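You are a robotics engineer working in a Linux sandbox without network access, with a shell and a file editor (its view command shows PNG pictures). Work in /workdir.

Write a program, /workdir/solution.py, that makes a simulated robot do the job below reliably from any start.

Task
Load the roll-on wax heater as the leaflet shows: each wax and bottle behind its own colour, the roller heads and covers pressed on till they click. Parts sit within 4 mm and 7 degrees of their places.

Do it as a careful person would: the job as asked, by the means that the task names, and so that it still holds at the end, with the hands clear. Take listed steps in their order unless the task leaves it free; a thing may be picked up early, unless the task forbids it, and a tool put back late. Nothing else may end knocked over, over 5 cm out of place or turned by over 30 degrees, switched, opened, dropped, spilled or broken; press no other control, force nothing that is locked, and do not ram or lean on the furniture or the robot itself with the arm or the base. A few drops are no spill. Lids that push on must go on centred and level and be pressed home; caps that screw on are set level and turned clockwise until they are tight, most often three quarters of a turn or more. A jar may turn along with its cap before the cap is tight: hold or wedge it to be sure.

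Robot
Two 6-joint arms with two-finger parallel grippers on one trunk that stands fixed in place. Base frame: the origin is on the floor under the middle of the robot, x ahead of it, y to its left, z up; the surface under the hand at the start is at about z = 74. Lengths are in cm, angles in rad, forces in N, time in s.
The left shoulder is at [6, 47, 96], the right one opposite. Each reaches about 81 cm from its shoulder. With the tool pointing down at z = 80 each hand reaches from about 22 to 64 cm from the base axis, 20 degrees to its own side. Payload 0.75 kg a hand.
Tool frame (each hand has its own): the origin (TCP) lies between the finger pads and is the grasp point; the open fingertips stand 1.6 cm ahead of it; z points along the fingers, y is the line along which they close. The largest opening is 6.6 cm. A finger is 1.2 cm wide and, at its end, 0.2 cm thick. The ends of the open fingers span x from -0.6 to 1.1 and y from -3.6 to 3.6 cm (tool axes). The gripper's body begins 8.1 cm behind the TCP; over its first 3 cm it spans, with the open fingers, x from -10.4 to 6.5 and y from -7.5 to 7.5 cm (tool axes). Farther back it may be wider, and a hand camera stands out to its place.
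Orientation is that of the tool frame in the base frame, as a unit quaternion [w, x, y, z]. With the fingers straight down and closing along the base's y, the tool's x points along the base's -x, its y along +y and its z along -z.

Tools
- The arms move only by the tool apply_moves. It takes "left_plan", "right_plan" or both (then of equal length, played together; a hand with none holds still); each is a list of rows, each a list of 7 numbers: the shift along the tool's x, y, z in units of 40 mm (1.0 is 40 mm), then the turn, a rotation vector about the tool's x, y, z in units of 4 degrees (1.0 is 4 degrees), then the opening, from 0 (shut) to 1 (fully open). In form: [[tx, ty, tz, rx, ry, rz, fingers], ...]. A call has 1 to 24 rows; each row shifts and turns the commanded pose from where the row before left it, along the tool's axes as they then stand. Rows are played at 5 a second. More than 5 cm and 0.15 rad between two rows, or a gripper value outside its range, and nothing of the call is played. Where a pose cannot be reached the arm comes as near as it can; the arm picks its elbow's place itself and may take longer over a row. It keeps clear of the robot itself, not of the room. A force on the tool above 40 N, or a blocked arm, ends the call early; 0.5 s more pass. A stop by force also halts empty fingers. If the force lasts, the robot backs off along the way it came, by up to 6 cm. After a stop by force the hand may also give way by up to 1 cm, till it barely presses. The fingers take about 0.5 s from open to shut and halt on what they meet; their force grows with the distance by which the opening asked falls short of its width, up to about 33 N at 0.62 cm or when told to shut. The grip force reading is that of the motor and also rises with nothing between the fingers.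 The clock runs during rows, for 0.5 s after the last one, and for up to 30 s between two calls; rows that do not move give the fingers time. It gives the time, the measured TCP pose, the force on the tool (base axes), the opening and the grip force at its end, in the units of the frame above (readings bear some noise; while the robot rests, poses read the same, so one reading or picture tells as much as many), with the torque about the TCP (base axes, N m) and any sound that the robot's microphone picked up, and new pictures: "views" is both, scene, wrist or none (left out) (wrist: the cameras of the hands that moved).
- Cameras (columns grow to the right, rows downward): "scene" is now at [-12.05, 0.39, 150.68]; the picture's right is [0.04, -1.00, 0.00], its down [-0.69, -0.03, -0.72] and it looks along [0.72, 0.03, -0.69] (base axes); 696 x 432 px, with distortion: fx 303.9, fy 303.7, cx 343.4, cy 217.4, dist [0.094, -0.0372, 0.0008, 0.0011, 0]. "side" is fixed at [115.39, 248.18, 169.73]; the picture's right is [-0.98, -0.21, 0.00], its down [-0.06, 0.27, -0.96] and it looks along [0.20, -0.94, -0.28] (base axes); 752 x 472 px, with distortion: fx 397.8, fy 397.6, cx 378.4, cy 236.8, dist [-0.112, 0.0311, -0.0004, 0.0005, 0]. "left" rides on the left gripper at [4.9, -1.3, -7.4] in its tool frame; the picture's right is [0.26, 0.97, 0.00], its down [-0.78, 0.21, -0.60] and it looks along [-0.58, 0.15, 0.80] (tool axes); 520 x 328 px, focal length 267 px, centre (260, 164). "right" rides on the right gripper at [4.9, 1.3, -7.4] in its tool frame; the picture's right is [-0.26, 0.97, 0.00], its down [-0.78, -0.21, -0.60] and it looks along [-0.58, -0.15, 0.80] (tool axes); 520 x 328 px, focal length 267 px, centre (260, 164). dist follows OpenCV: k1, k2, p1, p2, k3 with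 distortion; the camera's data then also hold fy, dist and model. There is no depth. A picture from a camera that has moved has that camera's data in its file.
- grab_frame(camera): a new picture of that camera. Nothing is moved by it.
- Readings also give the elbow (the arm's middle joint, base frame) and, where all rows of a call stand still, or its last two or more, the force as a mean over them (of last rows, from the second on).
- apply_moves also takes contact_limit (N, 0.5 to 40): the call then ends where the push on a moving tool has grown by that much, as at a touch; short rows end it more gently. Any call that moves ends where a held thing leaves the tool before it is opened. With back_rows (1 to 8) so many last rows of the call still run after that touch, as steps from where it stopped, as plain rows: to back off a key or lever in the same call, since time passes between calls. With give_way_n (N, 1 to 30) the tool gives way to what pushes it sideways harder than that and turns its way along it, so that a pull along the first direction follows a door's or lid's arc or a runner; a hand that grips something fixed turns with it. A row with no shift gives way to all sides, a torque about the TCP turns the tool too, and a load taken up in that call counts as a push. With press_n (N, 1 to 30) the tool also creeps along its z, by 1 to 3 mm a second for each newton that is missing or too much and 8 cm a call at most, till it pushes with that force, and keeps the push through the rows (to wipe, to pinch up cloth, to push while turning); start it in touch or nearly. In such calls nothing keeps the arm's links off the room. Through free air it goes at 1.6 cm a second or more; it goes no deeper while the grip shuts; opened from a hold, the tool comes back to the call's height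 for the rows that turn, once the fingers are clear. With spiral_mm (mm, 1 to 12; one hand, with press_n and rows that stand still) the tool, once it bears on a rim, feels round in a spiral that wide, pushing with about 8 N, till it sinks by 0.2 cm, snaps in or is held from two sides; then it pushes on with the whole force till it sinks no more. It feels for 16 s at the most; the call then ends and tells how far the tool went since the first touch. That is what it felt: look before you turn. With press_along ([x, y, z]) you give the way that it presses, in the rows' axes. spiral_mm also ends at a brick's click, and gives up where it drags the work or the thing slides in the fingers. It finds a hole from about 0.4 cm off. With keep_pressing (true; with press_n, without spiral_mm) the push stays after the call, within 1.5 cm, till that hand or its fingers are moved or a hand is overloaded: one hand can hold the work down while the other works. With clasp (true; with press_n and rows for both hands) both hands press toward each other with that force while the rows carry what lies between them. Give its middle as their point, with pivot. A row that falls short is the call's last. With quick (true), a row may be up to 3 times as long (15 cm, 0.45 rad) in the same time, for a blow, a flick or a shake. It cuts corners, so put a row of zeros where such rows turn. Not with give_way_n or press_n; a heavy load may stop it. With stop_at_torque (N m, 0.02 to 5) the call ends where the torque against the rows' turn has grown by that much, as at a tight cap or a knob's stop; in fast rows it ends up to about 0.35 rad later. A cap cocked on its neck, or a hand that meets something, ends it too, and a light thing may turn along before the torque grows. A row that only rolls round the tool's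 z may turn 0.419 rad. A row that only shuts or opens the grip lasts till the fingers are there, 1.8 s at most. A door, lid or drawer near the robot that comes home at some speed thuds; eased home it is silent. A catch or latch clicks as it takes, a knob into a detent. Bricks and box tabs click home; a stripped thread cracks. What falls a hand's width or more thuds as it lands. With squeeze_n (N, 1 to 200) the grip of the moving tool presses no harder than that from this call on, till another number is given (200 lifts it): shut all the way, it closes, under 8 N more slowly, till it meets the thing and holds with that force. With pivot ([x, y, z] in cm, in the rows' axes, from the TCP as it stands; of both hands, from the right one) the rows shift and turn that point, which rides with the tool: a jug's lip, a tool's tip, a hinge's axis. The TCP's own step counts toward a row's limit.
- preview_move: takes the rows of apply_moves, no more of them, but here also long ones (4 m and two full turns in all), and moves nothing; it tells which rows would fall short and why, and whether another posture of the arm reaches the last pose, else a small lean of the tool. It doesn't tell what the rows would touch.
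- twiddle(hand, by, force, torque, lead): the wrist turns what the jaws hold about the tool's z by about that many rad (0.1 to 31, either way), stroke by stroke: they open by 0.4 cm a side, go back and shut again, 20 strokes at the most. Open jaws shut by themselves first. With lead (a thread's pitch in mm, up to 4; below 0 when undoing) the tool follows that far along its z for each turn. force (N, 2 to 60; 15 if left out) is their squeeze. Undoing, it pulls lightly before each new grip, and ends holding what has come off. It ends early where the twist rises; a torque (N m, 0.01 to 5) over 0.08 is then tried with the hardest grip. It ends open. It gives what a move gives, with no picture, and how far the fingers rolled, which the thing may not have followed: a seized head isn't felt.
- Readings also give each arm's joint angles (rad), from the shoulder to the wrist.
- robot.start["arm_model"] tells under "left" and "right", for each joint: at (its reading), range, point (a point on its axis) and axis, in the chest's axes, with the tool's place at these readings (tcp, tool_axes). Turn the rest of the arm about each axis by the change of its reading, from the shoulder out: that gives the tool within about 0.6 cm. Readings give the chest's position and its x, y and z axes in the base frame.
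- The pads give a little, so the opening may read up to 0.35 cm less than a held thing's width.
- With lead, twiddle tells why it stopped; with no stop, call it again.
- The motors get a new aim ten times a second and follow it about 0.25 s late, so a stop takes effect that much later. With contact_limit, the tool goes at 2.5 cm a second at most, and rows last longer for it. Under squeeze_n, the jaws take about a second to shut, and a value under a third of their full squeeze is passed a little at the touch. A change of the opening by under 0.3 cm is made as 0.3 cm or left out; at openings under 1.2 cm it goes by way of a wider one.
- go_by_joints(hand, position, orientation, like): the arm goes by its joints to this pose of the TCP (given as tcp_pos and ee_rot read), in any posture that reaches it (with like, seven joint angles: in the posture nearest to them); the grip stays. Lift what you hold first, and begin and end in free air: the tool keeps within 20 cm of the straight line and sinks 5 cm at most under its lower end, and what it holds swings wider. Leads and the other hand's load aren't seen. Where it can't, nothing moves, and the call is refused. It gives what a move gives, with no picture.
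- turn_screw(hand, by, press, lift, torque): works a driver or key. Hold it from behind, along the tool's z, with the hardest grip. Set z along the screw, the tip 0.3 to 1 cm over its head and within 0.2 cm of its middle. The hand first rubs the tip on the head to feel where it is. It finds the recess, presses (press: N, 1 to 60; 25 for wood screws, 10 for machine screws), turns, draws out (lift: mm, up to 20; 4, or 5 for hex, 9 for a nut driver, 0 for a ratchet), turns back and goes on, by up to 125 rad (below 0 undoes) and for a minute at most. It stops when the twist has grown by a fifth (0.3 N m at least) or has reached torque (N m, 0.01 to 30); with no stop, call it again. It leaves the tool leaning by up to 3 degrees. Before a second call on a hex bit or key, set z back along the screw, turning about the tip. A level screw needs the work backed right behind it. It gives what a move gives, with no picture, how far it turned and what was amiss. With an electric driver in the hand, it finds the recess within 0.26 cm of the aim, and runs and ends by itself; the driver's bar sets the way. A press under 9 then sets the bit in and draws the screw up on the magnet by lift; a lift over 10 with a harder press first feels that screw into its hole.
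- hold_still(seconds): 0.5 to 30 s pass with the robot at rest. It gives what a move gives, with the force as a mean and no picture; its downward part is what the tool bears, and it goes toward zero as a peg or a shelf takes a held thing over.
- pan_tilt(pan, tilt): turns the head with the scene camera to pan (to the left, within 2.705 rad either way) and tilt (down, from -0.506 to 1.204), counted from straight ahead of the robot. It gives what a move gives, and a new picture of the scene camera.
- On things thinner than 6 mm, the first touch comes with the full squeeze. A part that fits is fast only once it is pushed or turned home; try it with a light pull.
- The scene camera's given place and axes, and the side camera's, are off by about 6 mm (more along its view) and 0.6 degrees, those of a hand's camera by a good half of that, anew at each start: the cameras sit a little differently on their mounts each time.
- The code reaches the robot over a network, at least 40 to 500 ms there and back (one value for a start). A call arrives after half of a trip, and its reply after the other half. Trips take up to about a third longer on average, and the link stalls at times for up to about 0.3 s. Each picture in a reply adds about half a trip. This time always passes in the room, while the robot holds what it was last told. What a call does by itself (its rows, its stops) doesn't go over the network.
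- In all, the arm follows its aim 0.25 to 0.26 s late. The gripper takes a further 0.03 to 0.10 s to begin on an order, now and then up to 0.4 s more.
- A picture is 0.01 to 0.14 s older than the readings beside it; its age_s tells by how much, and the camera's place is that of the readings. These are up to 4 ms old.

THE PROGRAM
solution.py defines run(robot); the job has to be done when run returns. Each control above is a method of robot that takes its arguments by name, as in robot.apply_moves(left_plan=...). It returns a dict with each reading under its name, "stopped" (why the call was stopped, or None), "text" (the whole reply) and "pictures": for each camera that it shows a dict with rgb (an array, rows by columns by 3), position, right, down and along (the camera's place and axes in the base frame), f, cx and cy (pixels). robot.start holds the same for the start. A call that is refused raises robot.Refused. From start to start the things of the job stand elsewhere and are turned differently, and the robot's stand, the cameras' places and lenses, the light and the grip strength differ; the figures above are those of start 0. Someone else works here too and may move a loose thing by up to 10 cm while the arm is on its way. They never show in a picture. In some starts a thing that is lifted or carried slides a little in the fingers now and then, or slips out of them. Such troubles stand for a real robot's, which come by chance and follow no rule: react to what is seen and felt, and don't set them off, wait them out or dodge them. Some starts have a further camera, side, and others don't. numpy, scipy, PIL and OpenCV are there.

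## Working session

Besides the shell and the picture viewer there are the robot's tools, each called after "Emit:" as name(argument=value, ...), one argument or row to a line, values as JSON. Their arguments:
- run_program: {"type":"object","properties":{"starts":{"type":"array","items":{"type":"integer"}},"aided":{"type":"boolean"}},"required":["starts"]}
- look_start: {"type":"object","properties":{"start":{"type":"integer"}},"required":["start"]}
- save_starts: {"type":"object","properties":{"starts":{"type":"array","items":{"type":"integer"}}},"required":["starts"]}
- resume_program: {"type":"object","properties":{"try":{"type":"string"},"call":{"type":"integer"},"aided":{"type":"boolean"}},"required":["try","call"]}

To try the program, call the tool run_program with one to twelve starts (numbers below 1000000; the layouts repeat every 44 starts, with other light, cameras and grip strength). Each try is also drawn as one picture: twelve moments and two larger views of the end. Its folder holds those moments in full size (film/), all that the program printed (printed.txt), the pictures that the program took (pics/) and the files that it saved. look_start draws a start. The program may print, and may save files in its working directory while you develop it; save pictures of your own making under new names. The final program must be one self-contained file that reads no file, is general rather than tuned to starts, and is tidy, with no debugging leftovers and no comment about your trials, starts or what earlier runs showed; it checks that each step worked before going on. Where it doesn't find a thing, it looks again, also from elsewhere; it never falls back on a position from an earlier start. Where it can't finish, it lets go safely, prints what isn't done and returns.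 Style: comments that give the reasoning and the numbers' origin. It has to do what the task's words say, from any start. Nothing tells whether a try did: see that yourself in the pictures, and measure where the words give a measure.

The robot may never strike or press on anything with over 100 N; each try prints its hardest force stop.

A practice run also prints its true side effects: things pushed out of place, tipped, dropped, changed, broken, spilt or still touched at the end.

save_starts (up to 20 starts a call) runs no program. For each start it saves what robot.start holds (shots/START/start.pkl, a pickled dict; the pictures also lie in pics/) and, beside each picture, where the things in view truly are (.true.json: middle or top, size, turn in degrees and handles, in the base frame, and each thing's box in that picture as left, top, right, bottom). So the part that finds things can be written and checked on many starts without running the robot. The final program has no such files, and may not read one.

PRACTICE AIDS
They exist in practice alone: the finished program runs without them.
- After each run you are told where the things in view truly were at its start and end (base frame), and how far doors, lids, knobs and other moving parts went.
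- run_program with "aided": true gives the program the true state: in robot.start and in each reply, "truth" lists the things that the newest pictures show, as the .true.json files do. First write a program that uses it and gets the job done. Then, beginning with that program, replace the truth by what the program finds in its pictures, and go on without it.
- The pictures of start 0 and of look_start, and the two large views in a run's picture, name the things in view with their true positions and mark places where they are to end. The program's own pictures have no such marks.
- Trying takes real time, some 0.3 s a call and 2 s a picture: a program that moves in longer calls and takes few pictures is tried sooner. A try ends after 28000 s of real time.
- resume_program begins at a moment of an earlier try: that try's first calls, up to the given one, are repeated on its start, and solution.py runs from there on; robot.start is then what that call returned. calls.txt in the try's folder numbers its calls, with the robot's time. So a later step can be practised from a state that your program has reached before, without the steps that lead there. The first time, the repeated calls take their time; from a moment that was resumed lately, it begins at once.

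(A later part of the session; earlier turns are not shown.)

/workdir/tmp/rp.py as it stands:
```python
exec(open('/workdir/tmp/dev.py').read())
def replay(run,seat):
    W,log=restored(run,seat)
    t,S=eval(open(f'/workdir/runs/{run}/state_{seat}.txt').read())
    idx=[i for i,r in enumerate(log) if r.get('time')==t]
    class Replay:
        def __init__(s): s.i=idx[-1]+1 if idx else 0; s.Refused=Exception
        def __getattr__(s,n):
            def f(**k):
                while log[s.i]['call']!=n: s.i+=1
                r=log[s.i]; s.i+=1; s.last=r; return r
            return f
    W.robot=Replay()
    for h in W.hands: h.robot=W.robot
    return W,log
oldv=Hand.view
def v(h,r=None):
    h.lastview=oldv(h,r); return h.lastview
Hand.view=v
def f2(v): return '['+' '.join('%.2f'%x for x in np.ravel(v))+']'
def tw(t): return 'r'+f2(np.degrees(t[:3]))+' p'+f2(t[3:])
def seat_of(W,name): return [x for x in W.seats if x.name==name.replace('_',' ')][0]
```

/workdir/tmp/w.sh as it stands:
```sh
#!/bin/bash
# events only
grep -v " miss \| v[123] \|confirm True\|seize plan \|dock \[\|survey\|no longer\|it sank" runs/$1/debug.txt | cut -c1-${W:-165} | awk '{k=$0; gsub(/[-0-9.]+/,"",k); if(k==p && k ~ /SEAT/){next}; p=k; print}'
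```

```bash
cd /workdir; sed -n '/SEAT rose hand piece/,/SEAT aloe hand piece/p' runs/035_start82/debug.txt | cut -c1-220 | head -70; echo ......; sed -n '/SEAT rose cartridge/,/SEAT aloe roller/p' runs/035_start82/debug.txt | cut -c1-220 | head -90
```

```text
#65 SEAT rose hand piece t 218.8 cpu 55
  #65 seize plan left [60.66 46.98 78.67] lean 0 tool tilt 6 w 3.8/5.6 true [60.7, 47.0, 78.7] tilt 0 yaw -91.0
  #67 confirm True r[-0.00 0.01 0.48] p[-0.01 0.00 0.03] err [0.00 0.02 0.02] [2.28 2.75 -0.83]
  #68 confirm True r[-0.03 -0.01 -0.11] p[0.01 -0.00 -0.02] err [0.01 0.00 0.00] [2.32 2.60 -0.83]
      #72 l miss r[-0.22 0.90 -0.31] p[-0.05 -0.09 -0.94] F [-1.30 -0.10 -4.20] w 3.74 
      #74 l miss r[-0.07 0.17 -0.17] p[-0.17 -0.16 -0.20] F [-4.30 3.90 -1.60] w 3.74 
      #75 l miss r[0.04 0.04 -0.35] p[0.07 -0.25 -0.16] F [0.40 -1.00 0.60] w 3.74 
!!! rose hand piece: the right hand has no free way
      #79 l miss r[0.53 0.50 0.03] p[0.20 -0.22 -0.54] F [3.70 -5.10 -1.50] w 3.74 
      #80 l miss r[-0.27 0.13 0.27] p[-0.03 -0.14 -0.11] F [0.00 0.10 0.60] w 3.74 
      #81 l miss r[-0.38 0.25 0.16] p[0.02 -0.25 -0.06] F [0.50 0.00 0.40] w 3.74 
  #82 TROUBLE the left arm: stopped in row 6 (left hand): the force on the tool changed by as much as was asked 
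      #83 l miss r[0.00 -0.00 0.11] p[0.01 0.01 0.00] F [-0.40 0.80 0.20] w 6.59 
  #84 set down [42.00 22.36 78.25] lean 0
  #85-87 inspect [42.03 22.04 78.42] lean 0 sc 0.65 -> [41.98 22.02 78.27] lean 1 sup 0.76 true [42.0, 21.8, 78.2] tilt 0 yaw -178.0
  #87 seize plan left [41.98 22.02 78.27] lean 1 tool tilt 1 w 3.8/5.6 true [42.0, 21.8, 78.2] tilt 0 yaw -178.0
  #88 confirm True r[-0.01 -0.01 -0.42] p[0.20 -0.01 -0.01] err [-0.00 -0.01 0.03] [4.34 0.75 -0.26]
  #89 confirm True r[-0.04 -0.07 -0.21] p[0.13 0.22 -0.08] err [-0.00 0.00 0.15] [1.26 5.62 -0.14]
  #90 confirm True r[0.01 0.02 -0.17] p[-0.07 -0.16 -0.00] err [-0.00 0.01 0.00] [3.62 0.07 -0.45]
  #91 confirm True r[-0.02 -0.04 0.49] p[0.09 0.19 -0.04] err [-0.00 0.00 0.12] [0.84 5.08 -0.35]
  #92 confirm True r[0.01 0.02 -0.46] p[-0.10 -0.19 0.00] err [0.00 0.01 -0.02] [3.56 0.06 -0.47]
      #95 l miss r[0.46 0.47 -0.45] p[-0.18 0.11 -0.36] F [0.70 0.10 -3.80] w 3.71 
      #96 l miss r[0.17 -0.20 -0.20] p[-0.04 0.16 -0.21] F [-3.50 2.40 -1.60] w 3.71 
      #97 l miss r[-0.44 -0.62 -0.03] p[0.10 -0.05 -0.13] F [0.80 -0.30 0.50] w 3.71 
   #101 v2 mid [0.11 0.66 15.81] foot [0.25 0.59 11.57] yaw 0.2 lean 2.2 sup 0.78/155 true mid [0.12 0.70 15.80] yaw 0 tilt 2 | chg r[-1.53 1.53 0.24] p[-0.34 -0.15 -0.15]
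      #102 l miss r[-0.25 -0.76 -0.14] p[0.36 -0.16 -0.15] F [-0.30 0.80 -0.50] w 3.71 
      #103 l miss r[0.15 -0.20 0.04] p[0.01 0.01 -0.07] F [0.80 -1.70 0.80] w 3.71 
      #104 l miss r[0.15 -0.19 -0.29] p[0.06 -0.12 0.14] F [1.20 -1.20 0.30] w 3.71 
      #105 l miss r[-0.02 -0.21 0.20] p[0.07 -0.18 0.15] F [0.50 -0.80 0.40] w 3.71 
      #106 l miss r[-0.18 0.13 -0.36] p[-0.14 -0.01 0.04] F [0.30 -0.80 0.60] w 3.71 
   #107 v1 mid [0.01 0.62 8.32] foot [0.05 0.61 4.08] yaw -0.1 lean 0.6 sup 0.82/76 true mid [0.12 0.70 8.40] yaw 0 tilt 1 | chg r[-0.42 -0.06 0.25] p[0.01 -0.02 0.18]
      #108 l miss r[0.05 0.24 -0.34] p[-0.05 -0.03 -0.02] F [-0.10 -1.00 0.70] w 3.71 
      #109 l miss r[-0.03 0.16 -0.35] p[-0.07 0.03 0.05] F [0.60 0.00 6.00] w 3.71 
      #110 l miss r[-0.11 0.08 -0.35] p[-0.06 0.03 0.02] F [-0.30 0.90 13.90] w 3.71 
      #111 l miss r[0.06 0.24 -0.43] p[-0.06 0.03 0.00] F [-2.40 5.60 5.10] w 3.71 
      #112 l miss r[0.14 0.33 -0.42] p[-0.04 0.04 -0.26] F [0.80 -0.40 1.50] w 5.62 
   #116 v2 mid [0.06 0.77 5.66] foot [0.09 0.83 1.41] yaw 0.0 lean 0.9 sup 0.80/158 true mid [0.03 0.80 5.60] yaw 0 tilt 0 | chg r[-0.44 -1.04 0.47] p[0.16 -0.13 0.05]
#116 SEAT aloe hand piece t 361.9 cpu 72
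......
#217 SEAT rose cartridge t 598.4 cpu 91
  #217 seize plan right [70.38 -29.42 79.99] lean 0 tool tilt 27 w 2.4/4.2 true [69.9, -29.0, 79.7] tilt 0 yaw -89.0
  #218 confirm True r[-0.00 0.00 -1.96] p[-0.45 -0.23 0.02] err [-0.01 0.00 -0.12] [-0.06 5.67 -5.60]
  #219 confirm True r[0.00 0.00 -0.50] p[-0.03 -0.07 0.02] err [0.00 -0.00 -0.13] [0.16 5.72 -5.68]
      #223 r miss r[-0.21 0.66 0.32] p[-0.31 -0.01 -1.01] F [1.40 -0.50 -2.70] w 2.34 
      #225 r miss r[0.24 0.42 0.22] p[-0.20 0.13 0.14] F [-1.80 -3.50 -1.10] w 2.34 
      #226 r miss r[-0.10 -0.01 0.39] p[-0.38 0.04 -0.02] F [0.20 0.50 0.10] w 2.34 
   #229 v2 mid [-0.14 1.71 18.64] foot [-0.27 1.91 13.35] yaw -0.4 lean 2.6 sup 0.82/180 true mid [-0.14 1.71 18.60] yaw -1 tilt 3 | chg r[1.53 -2.06 -0.78] p[1.46 0.35 1.01]
      #230 r miss r[0.12 -0.07 -0.06] p[-0.07 -0.17 0.16] F [-0.20 0.10 0.70] w 2.34 
      #231 r miss r[-0.13 -0.31 0.18] p[-0.02 -0.04 -0.08] F [-0.40 0.10 0.00] w 2.34 
      #232 r miss r[-0.29 -0.30 -0.06] p[-0.05 0.05 -0.03] F [0.60 -0.10 0.30] w 2.34 
      #233 r miss r[-0.04 -0.22 -0.07] p[-0.06 0.14 -0.17] F [-1.60 -2.00 -1.90] w 2.34 
      #234 r miss r[0.13 -0.09 0.42] p[-0.10 0.04 0.06] F [0.20 0.00 0.80] w 2.34 
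   #235 v1 mid [0.01 0.80 15.84] foot [-0.01 0.79 10.54] yaw 0.3 lean 0.3 sup 0.79/85 true mid [-0.08 0.70 15.90] yaw 0 tilt 0 | chg r[0.10 0.22 -0.16] p[0.05 0.01 0.13]
      #236 r miss r[-0.02 0.04 0.04] p[-0.01 -0.04 0.18] F [0.20 0.20 7.50] w 2.34 
      #237 r miss r[0.94 -0.47 -0.16] p[0.04 0.12 1.20] F [-0.30 -2.00 18.00] w 2.34 
      #238 r miss r[0.45 -0.46 -0.15] p[0.02 0.10 0.48] F [1.30 2.40 18.80] w 2.34 
      #239 r miss r[0.45 -0.46 -0.15] p[0.04 0.02 0.29] F [1.10 2.00 19.40] w 2.34 
      #240 r miss r[0.45 -0.45 -0.31] p[0.02 0.01 0.32] F [0.50 1.10 19.30] w 2.34 
      #241 r miss r[0.45 -0.45 -0.31] p[0.02 0.00 0.39] F [1.30 1.90 19.20] w 2.34 
      #242 r miss r[0.20 -0.52 -0.31] p[0.05 0.00 0.28] F [0.60 2.50 18.60] w 2.34 
      #243 r miss r[0.20 -0.52 -0.31] p[0.09 0.00 0.39] F [1.60 1.90 18.80] w 2.34 
      #244 r miss r[0.12 -0.43 -0.46] p[0.10 0.01 0.44] F [0.60 1.90 18.90] w 2.34 
      #245 r miss r[0.12 -0.44 -0.30] p[0.14 0.01 0.55] F [-0.90 0.00 23.30] w 2.34 
      #246 r miss r[0.12 -0.44 -0.30] p[0.14 0.01 0.55] F [-1.50 -0.50 28.90] w 2.34 
      #247 r miss r[-0.03 -0.11 -0.29] p[0.07 -0.01 0.11] F [-1.30 0.50 -3.60] w 2.34 
      #248 r miss r[-0.27 -0.02 -0.28] p[0.01 -0.04 0.25] F [0.00 -1.80 -2.50] w 4.21 
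   #252 v2 mid [0.06 0.79 7.79] foot [0.12 0.84 2.49] yaw 0.6 lean 0.9 sup 0.75/80 true mid [0.02 0.70 7.90] yaw 0 tilt 1 | chg r[-0.67 -0.50 1.02] p[-0.09 -0.02 -0.07]
   #263 v2 mid [0.07 0.79 7.79] foot [0.14 0.85 2.49] yaw 0.6 lean 1.0 sup 0.76/80 true mid [0.02 0.70 7.90] yaw 0 tilt 1 | chg r[-0.01 -0.09 -0.07] p[0.01 -0.01 0.58]
   #274 v2 mid [0.08 0.76 7.78] foot [0.15 0.81 2.48] yaw 0.5 lean 0.9 sup 0.76/80 true mid [0.02 0.70 7.90] yaw 0 tilt 1 | chg r[-0.09 0.16 -0.08] p[-0.04 -0.02 0.56]
   #285 v2 mid [0.07 0.74 7.80] foot [0.14 0.80 2.50] yaw 0.5 lean 1.0 sup 0.76/80 true mid [0.02 0.70 7.90] yaw 0 tilt 1 | chg r[0.06 -0.17 0.04] p[-0.01 0.02 0.59]
!!! rose cartridge: the cartridge does not sit as it should
  #285 seize plan left [28.42 -0.05 81.80] lean 1 tool tilt 1 w 2.4/4.2 true [27.9, -0.4, 81.9] tilt 1 yaw -88.0
  #287 confirm True r[0.01 0.02 0.07] p[0.50 0.01 0.02] err [-0.01 0.00 -0.10] [-4.48 -4.08 -0.24]
  #288 confirm True r[0.00 -0.02 0.29] p[-0.59 -0.04 -0.03] err [0.00 0.00 0.20] [0.42 -4.29 -0.99]
  #289 confirm True r[-0.00 -0.00 0.30] p[0.15 0.06 0.01] err [0.00 0.00 -0.06] [1.16 -3.76 -0.93]
      #292 l miss r[2.02 0.93 -0.18] p[0.06 0.08 -1.94] F [0.00 -0.70 -4.90] w 2.34 
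      #293 l miss r[-0.67 -0.57 0.44] p[0.03 0.09 1.10] F [0.90 0.10 -3.80] w 2.34 
   #297 v2 mid [-0.68 1.95 18.35] foot [-0.33 1.98 13.07] yaw -3.9 lean 3.8 sup 0.37/187 true mid [0.32 0.69 19.40] yaw -1 tilt 4 | chg r[-3.02 0.12 -4.57] p[1.06 0.47 -0.40]
!!! rose cartridge: the held part is not to be seen
      #298 l miss r[-3.07 -1.97 0.04] p[-0.21 -0.03 -0.42] F [-0.80 -0.10 -0.70] w 2.34 
#300 dock [26.82 0.49 74.00] -88.2 [([27.2, -0.4, 75.7], -88.0)]
      #303 l miss r[1.08 0.49 0.03] p[-0.08 0.24 -0.50] F [-2.50 3.20 -3.50] w 2.34 
      #304 l miss r[0.47 0.02 0.17] p[0.11 0.12 0.30] F [1.00 -1.60 0.00] w 2.34 
   #307 v2 mid [1.11 0.09 18.02] foot [1.06 0.37 12.73] yaw 3.8 lean 3.0 sup 0.34/197 true mid [0.09 -0.20 17.90] yaw -1 tilt 2 | chg r[0.02 -2.99 3.37] p[-0.52 -1.19 0.05]
!!! rose cartridge: the held part is not to be seen
      #308 l miss r[-0.09 0.44 -0.09] p[-0.18 0.01 -0.05] F [0.70 0.30 -2.30] w 2.34 
#310 dock [26.83 0.48 74.00] -88.2 [([27.2, -0.4, 75.7], -88.0)]
      #313 l miss r[0.31 1.08 0.19] p[-0.14 0.09 -0.67] F [-2.90 1.40 -3.90] w 2.34 
      #314 l miss r[0.31 1.14 0.20] p[-0.22 0.27 -0.58] F [-2.80 2.40 -2.20] w 2.34 
      #315 l miss r[0.42 0.44 0.41] p[-0.01 0.26 -0.33] F [1.30 -0.90 4.00] w 2.34 
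  #316 TROUBLE the left arm: stopped in row 3 (left hand): the force on the tool changed by as much as was asked 
      #317 l miss r[0.46 0.46 0.02] p[-0.16 0.13 0.02] F [-1.50 1.30 0.00] w 6.59 
  #318 set down [42.00 22.36 79.30] lean 0
  #320-322 inspect [42.40 22.34 79.57] lean 0 sc 0.54 -> None true [41.4, 22.0, 80.5] tilt 1 yaw -179.0
  #326-328 inspect [40.99 24.58 76.71] lean 90 sc 0.56 -> None true [41.4, 22.0, 80.5] tilt 1 yaw -179.0
  #330-332 inspect [49.60 22.05 76.76] lean 90 sc 0.61 -> None true [41.4, 22.0, 80.5] tilt 1 yaw -179.0
  #333-335 inspect [51.38 25.54 76.68] lean 90 sc 0.56 -> None true [41.4, 22.0, 80.5] tilt 1 yaw -179.0
  #341-343 inspect [45.05 26.91 76.71] lean 90 sc 0.59 -> None true [41.4, 22.0, 80.5] tilt 1 yaw -179.0
  #372-374 inspect [42.57 22.20 79.54] lean 1 sc 0.72 -> None true [41.4, 22.0, 80.5] tilt 1 yaw -179.0
  #375-377 inspect [44.74 22.41 76.63] lean 91 sc 0.59 -> None true [41.4, 22.0, 80.5] tilt 1 yaw -179.0
  #379-381 inspect [47.94 17.54 76.66] lean 90 sc 0.49 -> None true [42.5, 22.8, 80.5] tilt 1 yaw 176.0
  #407-409 inspect [42.96 23.79 79.56] lean 1 sc 0.48 -> None true [42.5, 22.8, 80.5] tilt 1 yaw 176.0
  #415-417 inspect [52.73 26.13 76.69] lean 90 sc 0.57 -> None true [42.5, 22.8, 80.5] tilt 1 yaw 176.0
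  #418-420 inspect [41.65 23.85 76.75] lean 90 sc 0.53 -> None true [42.5, 22.8, 80.5] tilt 1 yaw 176.0
  #425-427 inspect [45.29 26.25 76.74] lean 90 sc 0.55 -> None true [42.5, 22.8, 80.5] tilt 1 yaw 176.0
  #431-433 inspect [52.56 22.89 79.51] lean 0 sc 0.60 -> None true [42.5, 22.8, 80.5] tilt 1 yaw 176.0
  #467-469 inspect [46.08 25.82 76.72] lean 90 sc 0.66 -> None true [42.5, 22.8, 80.5] tilt 1 yaw 176.0
  #470-472 inspect [42.68 23.37 79.55] lean 1 sc 0.53 -> None true [42.5, 22.8, 80.5] tilt 1 yaw 176.0
  #475-477 inspect [41.29 25.11 76.73] lean 90 sc 0.51 -> None true [42.5, 22.8, 80.5] tilt 1 yaw 176.0
!!! rose cartridge: no such part is in sight and within reach
#504 SEAT aloe roller head t 1657.4 cpu 353
#735 SEAT rose cartridge t 2262.8 cpu 428
  #737-739 inspect [33.34 11.38 79.56] lean 1 sc 0.73 -> None true [33.8, 11.1, 79.8] tilt 0 yaw 91.0
  #790-792 inspect [33.49 11.85 79.52] lean 1 sc 0.64 -> None true [33.8, 11.1, 79.8] tilt 0 yaw 91.0
  #800-802 inspect [34.44 7.89 75.39] lean 90 sc 0.52 -> None true [33.8, 11.1, 79.8] tilt 0 yaw 91.0
!!! rose cartridge: no such part is in sight and within reach
```

```bash
cd /workdir && cat tmp/t62.py; python3 tmp/t62.py 035_start82 236 285 right | cut -c1-200; sed -n '/SEAT rose cartridge/,/SEAT aloe roller/p' runs/035_start3201/debug.txt | cut -c1-220 | head -42
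```

```text
exec(open('/workdir/tmp/rp.py').read())
run=sys.argv[1]; log=load_log(run)
for i in range(int(sys.argv[2]),int(sys.argv[3])):
    r=log[i]
    if 'time' not in r: continue
    h='left' if 'left_plan' in r['args'] else 'right'
    p=tool(r,h); t=[ (x['centre'],x['yaw'],x['tilt']) for x in r.get('truth') or [] if sys.argv[4] in x['name'] and np.linalg.norm(np.array(x['centre'])-p.p)<15]
    print(i+1,h,f2(p.p),'z',f2(p.R[:,2]),'y',f2(p.R[:,1]),'F',r[h+'_force'],r[h+'_opening'],(r['stopped'] or '')[:70],list(r['pictures']),t)
237 right [27.35 -0.12 92.37] z [-0.03 0.10 -0.99] y [-1.00 0.06 0.04] F [-0.3, -2.0, 18.0] 2.34  [] []
238 right [27.33 -0.14 91.55] z [-0.03 0.09 -1.00] y [-1.00 0.06 0.04] F [1.3, 2.4, 18.8] 2.34  [] []
239 right [27.35 -0.22 90.62] z [-0.03 0.09 -1.00] y [-1.00 0.06 0.04] F [1.1, 2.0, 19.4] 2.34  [] []
240 right [27.33 -0.23 89.78] z [-0.03 0.09 -1.00] y [-1.00 0.07 0.04] F [0.5, 1.1, 19.3] 2.34  [] []
241 right [27.33 -0.24 89.00] z [-0.03 0.09 -1.00] y [-1.00 0.07 0.04] F [1.3, 1.9, 19.2] 2.34  [] []
242 right [27.36 -0.24 88.10] z [-0.03 0.08 -1.00] y [-1.00 0.07 0.04] F [0.6, 2.5, 18.6] 2.34  [] []
243 right [27.40 -0.24 87.25] z [-0.03 0.08 -1.00] y [-1.00 0.07 0.04] F [1.6, 1.9, 18.8] 2.34  [] []
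244 right [27.41 -0.23 86.47] z [-0.03 0.08 -1.00] y [-1.00 0.07 0.04] F [0.6, 1.9, 18.9] 2.34  [] []
245 right [27.45 -0.23 85.81] z [-0.03 0.08 -1.00] y [-1.00 0.07 0.04] F [-0.9, 0.0, 23.3] 2.34  [] []
246 right [27.45 -0.23 85.79] z [-0.03 0.08 -1.00] y [-1.00 0.07 0.04] F [-1.5, -0.5, 28.9] 2.34  [] []
247 right [27.38 -0.25 85.90] z [-0.04 0.08 -1.00] y [-1.00 0.07 0.04] F [-1.3, 0.5, -3.6] 2.34  [] []
248 right [27.32 -0.28 86.04] z [-0.04 0.07 -1.00] y [-1.00 0.07 0.04] F [0.0, -1.8, -2.5] 4.21  [] []
249 right [27.28 -0.33 91.96] z [-0.05 0.07 -1.00] y [-1.00 0.06 0.05] F [1.1, 0.9, -2.5] 4.21  [] []
251 left [28.33 15.27 101.02] z [-0.06 -0.44 -0.90] y [0.98 -0.18 0.03] F [-2.2, 2.6, -1.5] 6.59  [] []
252 left [37.85 9.97 89.75] z [-0.47 -0.29 -0.84] y [0.56 -0.83 -0.03] F [0.2, 0.0, 1.2] 6.59  ['left'] []
253 right [28.41 0.92 91.96] z [-0.01 0.11 -0.99] y [-1.00 0.07 0.02] F [-0.6, -2.7, 0.7] 0.66  [] []
254 right [28.55 0.75 90.17] z [-0.00 0.11 -0.99] y [-1.00 0.08 0.01] F [0.1, 1.5, 1.7] 0.66  [] []
255 right [28.60 0.82 88.89] z [-0.01 0.11 -0.99] y [-1.00 0.08 0.02] F [0.3, -0.1, 0.1] 0.66  [] []
256 right [28.82 0.54 88.33] z [-0.01 0.10 -0.99] y [-1.00 0.08 0.02] F [1.4, 1.5, 7.3] 0.66  [] []
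257 right [28.82 0.53 88.30] z [-0.01 0.10 -0.99] y [-1.00 0.08 0.01] F [0.1, -0.8, 11.7] 0.62  [] []
258 right [28.83 0.54 88.31] z [-0.01 0.10 -0.99] y [-1.00 0.08 0.01] F [0.0, -0.6, 7.4] 0.66  [] []
259 right [28.79 0.59 90.39] z [-0.01 0.10 -1.00] y [-1.00 0.08 0.02] F [1.6, 3.3, -1.4] 0.66  [] []
260 right [28.80 0.43 91.07] z [-0.01 0.09 -1.00] y [-1.00 0.08 0.02] F [0.4, 1.3, -2.3] 6.59  [] []
262 left [28.33 16.10 102.09] z [-0.05 -0.44 -0.90] y [0.98 -0.17 0.03] F [-1.6, 2.0, -2.0] 6.59  [] []
263 left [16.95 11.31 94.08] z [0.35 -0.39 -0.85] y [0.81 0.59 0.06] F [0.6, -1.0, 1.8] 6.59  ['left'] []
264 right [28.61 0.56 90.35] z [-0.01 0.11 -0.99] y [-1.00 0.08 0.02] F [0.8, 1.0, 2.3] 0.66  [] []
265 right [28.51 0.83 90.08] z [-0.01 0.11 -0.99] y [-1.00 0.07 0.02] F [0.6, 0.7, 0.5] 0.66  [] []
266 right [28.55 0.84 88.79] z [-0.00 0.11 -0.99] y [-1.00 0.07 0.01] F [0.1, -0.5, 3.2] 0.66  [] []
267 right [28.61 0.70 88.36] z [-0.00 0.10 -0.99] y [-1.00 0.08 0.01] F [1.3, 1.4, 6.7] 0.62  [] []
268 right [28.77 0.71 88.32] z [-0.00 0.10 -0.99] y [-1.00 0.08 0.01] F [3.4, 4.0, 13.9] 0.62  [] []
269 right [28.80 0.72 88.33] z [-0.00 0.11 -0.99] y [-1.00 0.07 0.01] F [1.3, 2.8, 10.4] 0.62  [] []
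270 right [28.53 0.74 90.26] z [-0.01 0.10 -1.00] y [-1.00 0.08 0.02] F [0.8, 0.2, -2.4] 0.66  [] []
271 right [28.48 0.70 91.02] z [-0.01 0.09 -1.00] y [-1.00 0.07 0.02] F [0.2, 0.9, -2.3] 6.59  [] []
273 left [28.32 16.60 102.59] z [-0.05 -0.44 -0.90] y [0.98 -0.18 0.03] F [-1.9, 2.2, -1.9] 6.59  [] []
274 left [37.89 10.06 89.68] z [-0.47 -0.28 -0.84] y [0.55 -0.83 -0.03] F [-1.4, 1.4, 1.2] 6.59  ['left'] []
275 right [28.50 0.81 90.06] z [-0.01 0.11 -0.99] y [-1.00 0.07 0.01] F [-0.4, 0.6, 1.2] 0.62  [] []
276 right [28.49 0.81 89.87] z [-0.01 0.11 -0.99] y [-1.00 0.07 0.01] F [-1.1, -2.3, -0.1] 0.62  [] []
277 right [28.53 0.84 88.77] z [-0.00 0.11 -0.99] y [-1.00 0.07 0.01] F [1.6, 0.7, 3.4] 0.62  [] []
278 right [28.67 0.64 88.34] z [-0.00 0.10 -0.99] y [-1.00 0.08 0.01] F [1.3, 0.3, 6.1] 0.59  [] []
279 right [28.71 0.64 88.30] z [-0.00 0.10 -0.99] y [-1.00 0.08 0.01] F [1.4, 1.8, 13.5] 0.59  [] []
280 right [28.75 0.66 88.30] z [-0.00 0.10 -0.99] y [-1.00 0.08 0.01] F [1.4, -0.2, 7.8] 0.62  [] []
281 right [28.50 0.74 90.32] z [-0.01 0.10 -0.99] y [-1.00 0.08 0.02] F [0.5, 0.8, -1.2] 0.62  [] []
282 right [28.59 0.71 91.18] z [-0.01 0.09 -1.00] y [-1.00 0.08 0.02] F [-0.2, 1.2, -2.3] 6.59  [] []
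284 left [28.35 16.56 102.52] z [-0.05 -0.44 -0.90] y [0.98 -0.18 0.03] F [-2.5, 3.5, -0.7] 6.59  [] []
285 left [16.95 11.34 94.02] z [0.34 -0.40 -0.85] y [0.81 0.59 0.05] F [0.0, -0.1, 1.9] 6.59  ['left'] []
#275 SEAT rose cartridge t 770.6 cpu 119
  #275 seize plan right [68.98 -32.50 79.74] lean 0 tool tilt 22 w 2.4/4.2 true [68.7, -32.1, 79.7] tilt 0 yaw -75.0
  #277 confirm True r[0.00 0.00 1.43] p[-0.19 0.31 0.02] err [-0.00 -0.00 -0.11] [-0.26 1.10 -1.79]
  #278 confirm True r[-0.00 0.00 -0.07] p[0.00 0.01 0.02] err [-0.00 0.01 -0.11] [-0.15 0.97 -1.77]
      #282 r miss r[-0.28 1.55 0.17] p[-0.40 0.00 -0.92] F [-0.20 0.80 -4.10] w 2.33 
      #284 r miss r[0.11 -0.00 -0.04] p[-0.06 -0.04 0.32] F [-2.60 -3.20 -1.60] w 2.33 
      #285 r miss r[0.32 -0.38 -0.02] p[-0.29 -0.14 0.81] F [2.40 2.70 0.40] w 2.33 
   #288 v2 mid [0.31 0.86 19.59] foot [0.26 0.81 14.29] yaw 3.2 lean 0.8 sup 0.83/171 true mid [0.32 0.89 19.70] yaw 3 tilt 1 | chg r[0.11 0.92 2.92] p[0.24 -0.21 1.11]
      #289 r miss r[-0.12 -0.61 -0.16] p[0.04 -0.07 0.14] F [-0.30 -0.40 -0.60] w 2.33 
      #290 r miss r[-0.12 -0.12 0.16] p[-0.12 -0.04 0.12] F [1.00 1.60 0.10] w 2.33 
      #291 r miss r[0.05 -0.13 0.16] p[-0.13 -0.05 0.15] F [-0.30 0.20 -1.20] w 2.33 
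      #292 r miss r[-0.11 0.04 0.16] p[-0.12 0.03 -0.06] F [0.00 -0.70 -0.80] w 2.33 
      #293 r miss r[0.13 -0.05 0.00] p[0.04 0.03 0.12] F [-0.70 -1.10 0.00] w 2.33 
   #294 v1 mid [-0.11 0.80 15.75] foot [-0.11 0.77 10.45] yaw 0.5 lean 0.3 sup 0.84/87 true mid [-0.19 0.80 15.80] yaw 0 tilt 0 | chg r[-0.28 0.36 0.33] p[-0.07 0.05 -0.03]
      #295 r miss r[-0.05 0.02 -0.12] p[-0.01 -0.02 0.11] F [1.90 1.10 5.00] w 2.33 
      #296 r miss r[1.00 -0.41 -0.02] p[0.02 0.25 1.39] F [-1.00 -0.80 16.00] w 2.33 
      #297 r miss r[0.75 -0.32 -0.03] p[0.00 0.19 0.35] F [2.20 3.50 18.20] w 2.33 
      #298 r miss r[0.35 -0.23 -0.11] p[-0.03 0.14 0.05] F [1.30 2.60 16.50] w 2.33 
      #299 r miss r[0.27 -0.15 -0.11] p[-0.05 0.12 0.36] F [0.60 2.20 19.20] w 2.33 
      #300 r miss r[0.11 -0.15 -0.11] p[-0.02 0.05 0.28] F [1.50 2.00 18.60] w 2.33 
      #301 r miss r[-0.05 0.02 -0.20] p[0.02 -0.00 0.21] F [0.00 1.60 19.40] w 2.33 
      #302 r miss r[-0.05 0.02 -0.20] p[-0.01 -0.05 0.02] F [1.20 2.40 17.40] w 2.33 
      #303 r miss r[0.03 0.10 -0.11] p[0.00 -0.09 0.27] F [-0.80 -1.00 27.10] w 2.33 
      #304 r miss r[0.27 0.01 -0.11] p[0.00 -0.09 0.26] F [0.70 0.50 33.80] w 2.33 
      #305 r miss r[-0.13 0.10 -0.12] p[-0.07 -0.16 0.04] F [0.40 0.40 -4.00] w 2.33 
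      #306 r miss r[-0.05 0.02 -0.12] p[0.00 -0.15 0.10] F [0.80 1.50 -0.70] w 4.22 
   #310 v2 mid [0.03 0.68 7.61] foot [0.11 0.71 2.31] yaw -0.2 lean 0.9 sup 0.76/79 true mid [0.01 0.70 7.70] yaw 0 tilt 1 | chg r[-0.76 -0.45 -0.19] p[-0.03 0.05 0.09]
   #320 v2 mid [0.02 0.68 7.61] foot [0.09 0.72 2.31] yaw -0.1 lean 0.9 sup 0.76/79 true mid [0.01 0.70 7.70] yaw 0 tilt 1 | chg r[0.03 -0.13 0.07] p[0.01 0.02 0.40]
   #331 v2 mid [0.04 0.67 7.60] foot [0.11 0.73 2.30] yaw -0.2 lean 1.0 sup 0.74/79 true mid [0.11 0.70 7.70] yaw 0 tilt 1 | chg r[-0.01 -0.20 -0.01] p[0.01 -0.02 0.40]
   #341 v2 mid [0.03 0.69 7.62] foot [0.11 0.79 2.32] yaw -0.2 lean 1.3 sup 0.73/79 true mid [0.11 0.70 7.70] yaw 0 tilt 1 | chg r[0.03 -0.41 -0.03] p[0.06 0.01 0.41]
!!! rose cartridge: the cartridge does not sit as it should
  #341 seize plan right [28.61 -0.39 81.62] lean 1 tool tilt 1 w 2.4/4.2 true [28.3, -0.5, 81.7] tilt 1 yaw -89.0
  #344 confirm True r[-0.00 0.00 -2.95] p[-0.27 -0.01 -0.01] err [0.00 -0.01 0.07] [0.44 -0.46 0.48]
  #345 confirm True r[-0.00 0.00 -0.12] p[0.04 -0.04 -0.02] err [0.00 -0.00 0.13] [1.44 -0.96 0.49]
      #348 r miss r[-1.20 0.76 0.24] p[0.01 -0.22 -0.67] F [-0.40 0.60 -4.90] w 2.33 
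      #349 r miss r[-1.08 0.45 -0.20] p[0.00 -0.15 -0.68] F [3.50 7.30 -0.40] w 2.33 
   #353 v2 mid [0.10 0.97 17.02] foot [-0.24 0.95 11.73] yaw 2.3 lean 3.7 sup 0.35/181 true mid [0.12 1.10 17.20] yaw 3 tilt 3 | chg r[4.60 -0.02 2.27] p[0.28 0.60 0.04]
!!! rose cartridge: the held part is not to be seen
      #354 r miss r[-0.25 0.40 -0.33] p[-0.08 -0.20 -0.22] F [-2.50 -6.10 -4.20] w 2.33 
      #356 r miss r[1.23 -0.58 0.16] p[-0.16 -0.13 -0.01] F [-0.40 0.90 -2.10] w 2.33 
#357 dock [26.58 0.98 74.00] -89.3 [([27.6, -0.4, 75.7], -89.0)]
      #360 r miss r[0.10 0.00 -0.12] p[-0.34 -0.19 -0.03] F [-1.50 -3.40 -3.40] w 2.33 
```

```bash
cd /workdir && sed -n '/SEAT rose cover/,/SEAT blue bottle/p' runs/035_start3007/debug.txt | grep -v " miss r" | cut -c1-220 | head -50; echo; sed -n '/SEAT aloe hand piece/,/SEAT honey cartridge/p' runs/035_start3100/debug.txt | cut -c1-220 | head -30; tmp/w.sh 035_start3100 | tail -8 | cut -c1-200; echo; sed -n '/SEAT aloe hand piece/,/SEAT aloe cartridge/p' runs/035_start3201/debug.txt | cut -c1-220 | head -40
```

```text
#359 SEAT rose cover t 894.3 cpu 130
  #359 seize plan left [47.22 31.20 77.17] lean 0 tool tilt 12 w 3.8/5.6 true [46.6, 31.0, 77.4] tilt 0 yaw -87.0
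  #360 confirm True r[0.02 0.03 -2.68] p[-0.84 0.58 -0.07] err [-0.01 -0.01 0.18] [-2.24 3.67 2.23]
  #361 confirm True r[-0.13 0.02 -0.21] p[0.25 -0.50 -0.00] err [0.01 -0.00 -0.23] [-2.34 3.39 2.24]
  #362 confirm True r[-0.08 -0.05 0.00] p[-0.10 -0.02 0.02] err [0.00 -0.01 -0.10] [-0.91 3.28 2.26]
  #368 TROUBLE the left arm: stopped in row 7 (left hand): the held thing left the tool 
!!! rose cover: the left arm: stopped in row 7 (left hand): the held thing left the tool
  #372-374 inspect [70.35 18.29 77.40] lean 90 sc 0.47 -> None true [53.5, 31.5, 77.4] tilt 0 yaw -92.0
  #376-378 inspect [35.74 5.38 76.04] lean 90 sc 0.57 -> [35.58 5.53 77.54] lean 90 sup 0.82 true [35.3, 4.8, 77.6] tilt 90 yaw 37.0
  #378 seize plan left [53.32 31.64 77.10] lean 0 tool tilt 0 w 3.8/5.6 true [53.5, 31.5, 77.4] tilt 0 yaw -92.0
  #379 confirm True r[-0.01 0.00 -0.91] p[-0.09 0.39 0.03] err [0.00 -0.00 -0.17] [-1.73 5.00 2.19]
  #380 confirm True r[-0.00 0.00 0.43] p[0.33 -0.21 0.04] err [-0.00 -0.00 -0.23] [-2.34 5.07 2.27]
   #390 v3 mid [-0.14 1.28 19.82] foot [-0.16 1.18 16.90] yaw 0.8 lean 1.9 sup 0.63/162 true mid [0.10 1.00 19.90] yaw 1 tilt 2 | chg r[0.33 2.17 -0.02] p[0.27 0.35 0.22]
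   #399 v3 mid [0.39 0.18 18.19] foot [0.27 0.27 15.27] yaw -0.3 lean 2.9 sup 0.61/137 true mid [0.30 0.30 18.20] yaw 1 tilt 2 | chg r[2.34 -0.37 -0.46] p[-0.19 0.34 0.43]
   #406 v3 mid [-0.00 1.07 13.33] foot [-0.01 0.95 10.40] yaw -0.8 lean 2.3 sup 0.62/169 true mid [-0.20 0.90 13.30] yaw 0 tilt 1 | chg r[0.35 2.26 -0.96] p[0.13 -0.06 0.02]
  #409 TROUBLE the left arm: stopped in row 2 (left hand): it sank and bears again, or is held from two sides 
   #416 v2 mid [-0.04 0.72 12.11] foot [-0.06 0.71 9.18] yaw -0.1 lean 0.5 sup 0.60/131 true mid [0.00 0.80 12.20] yaw 1 tilt 0 | chg r[-0.05 0.09 -0.38] p[0.28 0.00 -0.00]
#416 SEAT honey cover t 1084.7 cpu 177
  #416 seize plan_move left [35.58 5.53 77.54] lean 90 tool tilt 24 w 5.8/6.6 true [35.3, 4.8, 77.6] tilt 90 yaw 37.0
  #417 confirm True r[-0.01 0.01 0.99] p[0.11 0.02 -0.01] err [0.00 -0.00 0.05] [-0.22 -7.27 -1.67]
  #418 confirm True r[0.03 -0.01 -0.09] p[0.01 -0.42 0.07] err [0.01 -0.00 -0.45] [-0.18 -6.79 -1.78]
  #419 confirm True r[0.02 -0.00 -0.23] p[-0.00 0.00 0.05] err [0.00 -0.00 -0.33] [0.46 -6.73 -1.44]
  #428 set down [42.00 16.73 75.90] lean 90
  #429-431 inspect [42.00 16.07 76.12] lean 90 sc 0.66 -> [41.74 15.84 75.60] lean 90 sup 0.81 true [41.7, 15.9, 75.9] tilt 90 yaw 87.0
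  #431 seize plan_move left [41.74 15.84 75.60] lean 90 tool tilt 54 w 5.8/6.6 true [41.7, 15.9, 75.9] tilt 90 yaw 87.0
  #432 confirm False [('[41.74 15.84 75.60]', True)]
!!! honey cover: a part is no longer where it was
  #433-435 inspect [41.91 16.27 76.11] lean 90 sc 0.68 -> [41.76 15.90 75.54] lean 90 sup 0.82 true [41.7, 15.9, 75.9] tilt 90 yaw 87.0
  #435 seize plan_move left [41.76 15.90 75.54] lean 90 tool tilt 36 w 5.8/6.6 true [41.7, 15.9, 75.9] tilt 90 yaw 87.0
  #437 confirm True r[0.06 0.02 2.90] p[0.71 0.39 0.10] err [-0.01 -0.01 -0.66] [-0.88 -7.17 -1.67]
  #438 confirm True r[0.02 0.04 3.11] p[0.30 0.11 0.20] err [-0.00 -0.00 -0.37] [-1.02 -9.03 -1.66]
  #439 confirm True r[-0.01 0.00 -1.93] p[-0.00 -0.16 0.00] err [0.00 0.00 -0.00] [-0.54 -11.01 -1.50]
  #446 TROUBLE the left arm: stopped in row 3 (left hand): the force on the tool changed by as much as was asked 
  #448 set down [42.00 16.73 77.20] lean 90
  #450-452 inspect [40.77 17.59 77.11] lean 0 sc 0.65 -> [40.36 17.02 77.01] lean 89 sup 0.80 true [40.2, 16.8, 77.2] tilt 90 yaw -1.0
  #452 seize plan_move left [40.36 17.02 77.01] lean 89 tool tilt 42 w 3.8/5.6 true [40.2, 16.8, 77.2] tilt 90 yaw -1.0
  #453 confirm True r[0.00 0.00 0.17] p[0.57 -0.10 0.02] err [0.01 -0.01 -0.13] [-2.05 -5.94 -2.18]
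  #454 confirm True r[0.00 0.02 0.91] p[-0.22 0.07 -0.03] err [0.00 0.00 0.16] [-1.82 -7.54 -1.76]
  #455 confirm True r[-0.00 0.01 -0.10] p[0.03 -0.01 -0.01] err [-0.00 0.00 0.09] [-2.23 -8.71 -1.90]
  #456 confirm True r[-0.00 -0.04 -0.42] p[-0.07 0.35 0.05] err [-0.00 -0.00 -0.27] [-2.21 -6.18 -2.09]
  #457 confirm True r[-0.01 -0.00 1.65] p[0.02 -0.09 0.01] err [-0.00 0.00 -0.04] [-2.80 -6.36 -2.42]
  #464 TROUBLE the left arm: stopped in row 5 (left hand): the force on the tool changed by as much as was asked 
  #466 set down [42.00 16.73 76.92] lean 0
  #467-469 inspect [40.34 17.33 77.37] lean 90 sc 0.70 -> [40.53 17.16 76.96] lean 0 sup 0.79 true [40.1, 16.6, 76.9] tilt 180 yaw 88.0
  #469 seize plan left [40.53 17.16 76.96] lean 0 tool tilt 0 w 3.8/5.6 true [40.1, 16.6, 76.9] tilt 180 yaw 88.0
  #470 confirm True r[0.00 0.00 0.46] p[-0.39 -0.19 0.05] err [0.00 -0.00 -0.29] [-4.29 1.10 1.05]
  #471 confirm True r[-0.00 0.00 0.56] p[0.07 0.17 0.03] err [-0.00 -0.00 -0.22] [-4.10 1.50 1.10]
  #472 confirm True r[-0.00 0.00 -0.76] p[0.07 -0.03 0.03] err [-0.00 -0.00 -0.18] [-4.88 1.60 1.04]
   #482 v3 mid [-8.08 0.03 19.24] foot [-8.04 0.09 16.31] yaw -3.0 lean 1.5 sup 0.59/146 true mid [-8.20 0.10 19.30] yaw 0 tilt 177 | chg r[0.95 1.70 -2.50] p[-0.03 0.33 -0.08]
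   #491 v3 mid [-8.29 0.53 18.33] foot [-8.22 0.60 15.40] yaw 0.5 lean 2.0 sup 0.64/159 true mid [-8.10 0.70 18.10] yaw 2 tilt 179 | chg r[-1.16 -1.71 -1.88] p[-0.03 0.16 0.28]

#100 SEAT aloe hand piece t 301.5 cpu 59
  #100 seize plan left [62.50 31.88 78.83] lean 0 tool tilt 10 w 3.8/5.6 true [62.5, 31.9, 78.7] tilt 0 yaw -87.0
  #101 confirm True r[-0.01 -0.01 0.16] p[0.07 0.01 0.01] err [0.00 0.01 0.06] [-0.99 -1.50 -2.05]
  #102 confirm True r[-0.03 -0.01 0.05] p[-0.05 -0.03 0.01] err [0.00 0.01 0.15] [-1.20 -1.96 -2.13]
      #105 l miss r[0.25 0.92 0.12] p[-0.22 -0.15 -0.82] F [-0.30 0.70 -3.70] w 3.73 
      #107 l miss r[0.17 -0.01 0.21] p[-0.09 -0.01 -0.19] F [-4.20 4.70 -1.90] w 3.73 
  #108 TROUBLE the left arm: stopped in row 6 (left hand): the held thing left the tool 
!!! aloe hand piece: the left arm: stopped in row 6 (left hand): the held thing left the tool
  #112-114 inspect [42.07 2.78 76.09] lean 90 sc 0.70 -> [42.08 2.93 75.61] lean 90 sup 0.75 true [42.0, 2.8, 75.9] tilt 90 yaw -100.0
!!! aloe hand piece: no such part is in sight and within reach
#114 SEAT honey cartridge t 355.2 cpu 71
#378 SEAT aloe hand piece t 1009.5 cpu 151
!!! aloe hand piece: no such part is in sight and within reach
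  #212 confirm False [('[50.57 -31.77 75.81]', True)]
  #215-217 inspect [44.18 -31.20 75.62] lean 0 sc 0.76 -> [43.75 -31.01 75.99] lean 1 sup 0.79 true [43.6, -31.2, 75.8] tilt 0 yaw -81.0
#244 SEAT rose cover t 673.6 cpu 107
#283 SEAT honey cover t 773.4 cpu 119
#321 SEAT blue bottle t 861.3 cpu 133
#350 SEAT purple bottle t 938.5 cpu 143
#378 SEAT aloe hand piece t 1009.5 cpu 151
!!! aloe hand piece: no such part is in sight and within reach

#104 SEAT aloe hand piece t 328.7 cpu 66
  #104 seize plan left [70.54 42.00 78.67] lean 0 tool tilt 28 w 3.8/5.6 true [70.5, 42.0, 78.7] tilt 0 yaw -88.0
  #106 confirm True r[0.00 0.00 -0.01] p[-0.03 -0.03 0.01] err [0.01 -0.00 -0.06] [0.00 -0.11 0.52]
  #107 confirm True r[-0.00 0.00 -0.19] p[-0.03 0.03 0.01] err [0.00 -0.00 -0.08] [0.06 -0.46 0.67]
      #111 l miss r[-0.49 1.32 -0.06] p[-0.20 -0.15 -0.98] F [1.90 -0.50 -4.00] w 3.91 
      #113 l miss r[-0.56 0.04 -0.04] p[-0.18 0.07 0.37] F [-3.40 3.90 -1.10] w 3.91 
      #114 l miss r[-0.41 -0.24 -0.13] p[-0.25 -0.09 0.36] F [0.70 -1.20 0.30] w 3.84 
   #117 v2 mid [8.12 0.34 15.44] foot [9.18 -0.14 11.36] yaw 0.1 lean 15.9 sup 0.79/149 true mid [8.11 0.36 15.40] yaw -1 tilt 16 | chg r[-14.26 6.48 -0.61] p[-0.66 -1.05 -0.85]
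      #118 l miss r[-0.47 -0.29 -0.01] p[0.02 0.01 0.33] F [-0.40 1.20 0.40] w 3.84 
      #119 l miss r[0.09 0.12 0.09] p[-0.05 0.07 -0.20] F [-1.80 5.10 -2.10] w 3.84 
      #120 l miss r[-2.52 -0.66 -1.01] p[-0.88 -1.29 1.77] F [-0.20 -5.60 6.90] w 3.72 
      #121 l miss r[-1.73 -0.32 -0.57] p[-0.83 -0.86 1.09] F [-1.00 -4.30 5.60] w 3.72 
      #122 l miss r[-0.29 0.20 -0.18] p[-0.52 -0.44 -0.01] F [0.10 -6.60 3.90] w 3.72 
   #123 v1 mid [8.59 0.19 7.99] foot [8.54 0.20 3.74] yaw -0.2 lean 0.7 sup 0.26/88 true mid [7.50 0.17 10.20] yaw 9 tilt 55 | chg r[1.01 -0.26 -0.02] p[-0.01 -0.07 -0.09]
!!! aloe hand piece: the held part is not to be seen
      #124 l miss r[2.24 0.35 0.52] p[0.92 0.73 -1.31] F [0.50 -1.70 -2.10] w 3.72 
      #126 l miss r[-0.60 0.15 0.32] p[0.21 0.20 -0.26] F [2.80 -5.90 -0.60] w 3.72 
      #127 l miss r[-3.25 -0.16 -0.42] p[-0.88 -1.07 0.60] F [1.00 0.00 1.10] w 3.72 
      #128 l miss r[-3.47 -0.27 -0.29] p[-0.76 -1.30 0.80] F [0.10 -1.00 0.60] w 3.72 
      #129 l miss r[-0.37 0.73 -0.56] p[-0.67 -0.47 -0.21] F [-2.50 2.10 0.90] w 3.72 
      #130 l miss r[-0.48 0.40 -0.31] p[-0.49 -0.54 -0.16] F [-2.00 1.80 1.10] w 6.6 
  #131 set down [42.00 16.45 78.25] lean 0
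  #132-134 inspect [39.74 15.37 77.27] lean 90 sc 0.74 -> [39.67 15.34 77.14] lean 90 sup 0.77 true [39.8, 15.5, 77.2] tilt 90 yaw 3.0
  #134 seize plan_move left [39.67 15.34 77.14] lean 90 tool tilt 30 w 3.8/5.6 true [39.8, 15.5, 77.2] tilt 90 yaw 3.0
  #135 confirm True r[0.00 0.00 -0.14] p[-0.05 0.04 0.01] err [0.00 -0.01 -0.05] [-1.28 -1.67 0.53]
  #136 confirm True r[-0.00 0.01 0.13] p[0.19 0.11 0.01] err [0.00 0.00 -0.08] [-1.17 -1.05 0.57]
      #139 l miss r[0.13 0.33 -0.08] p[-0.09 0.01 -0.27] F [0.40 0.20 -4.50] w 3.72 
      #141 l miss r[-0.67 -0.27 -0.26] p[0.02 -0.27 0.76] F [-1.70 1.30 1.70] w 3.1 
!!! aloe hand piece: the part has left the fingers (opening 3.1 cm)
#146 dock [26.53 1.03 74.00] -89.4 [([27.6, -0.4, 75.7], -89.0)]
  #148-150 inspect [42.40 2.92 78.44] lean 1 sc 0.68 -> [42.64 2.87 78.16] lean 2 sup 0.74 true [42.0, 3.0, 78.2] tilt 0 yaw -91.0
  #150 seize plan left [42.64 2.87 78.16] lean 2 tool tilt 10 w 3.8/5.6 true [42.0, 3.0, 78.2] tilt 0 yaw -91.0
  #151 confirm True r[0.01 -0.00 0.43] p[-0.27 0.09 0.03] err [0.02 -0.01 -0.16] [-2.09 -0.40 2.67]
  #152 confirm True r[0.00 -0.00 0.28] p[-0.16 0.03 0.01] err [0.00 -0.00 -0.06] [-1.88 -0.42 2.63]
      #155 l miss r[0.99 0.87 0.35] p[-0.22 0.18 -1.38] F [0.50 -1.70 -3.50] w 3.72 
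      #156 l miss r[1.37 0.63 -0.27] p[-0.49 0.05 -1.43] F [2.40 -3.00 -3.00] w 3.72 
      #157 l miss r[-0.22 -0.18 -0.69] p[0.15 0.21 0.75] F [0.10 -0.20 0.60] w 3.72 
   #162 v2 mid [7.65 0.89 16.28] foot [7.75 0.75 12.04] yaw 1.1 lean 2.3 sup 0.80/148 true mid [7.72 0.97 16.30] yaw 1 tilt 3 | chg r[-1.04 2.14 1.74] p[-0.18 0.07 -0.56]
      #163 l miss r[-0.35 -0.24 0.06] p[0.55 0.16 0.61] F [0.20 -1.00 0.40] w 3.72 
      #164 l miss r[-0.03 -0.14 -0.36] p[0.13 -0.05 0.09] F [0.80 -0.30 -0.80] w 3.72 
```

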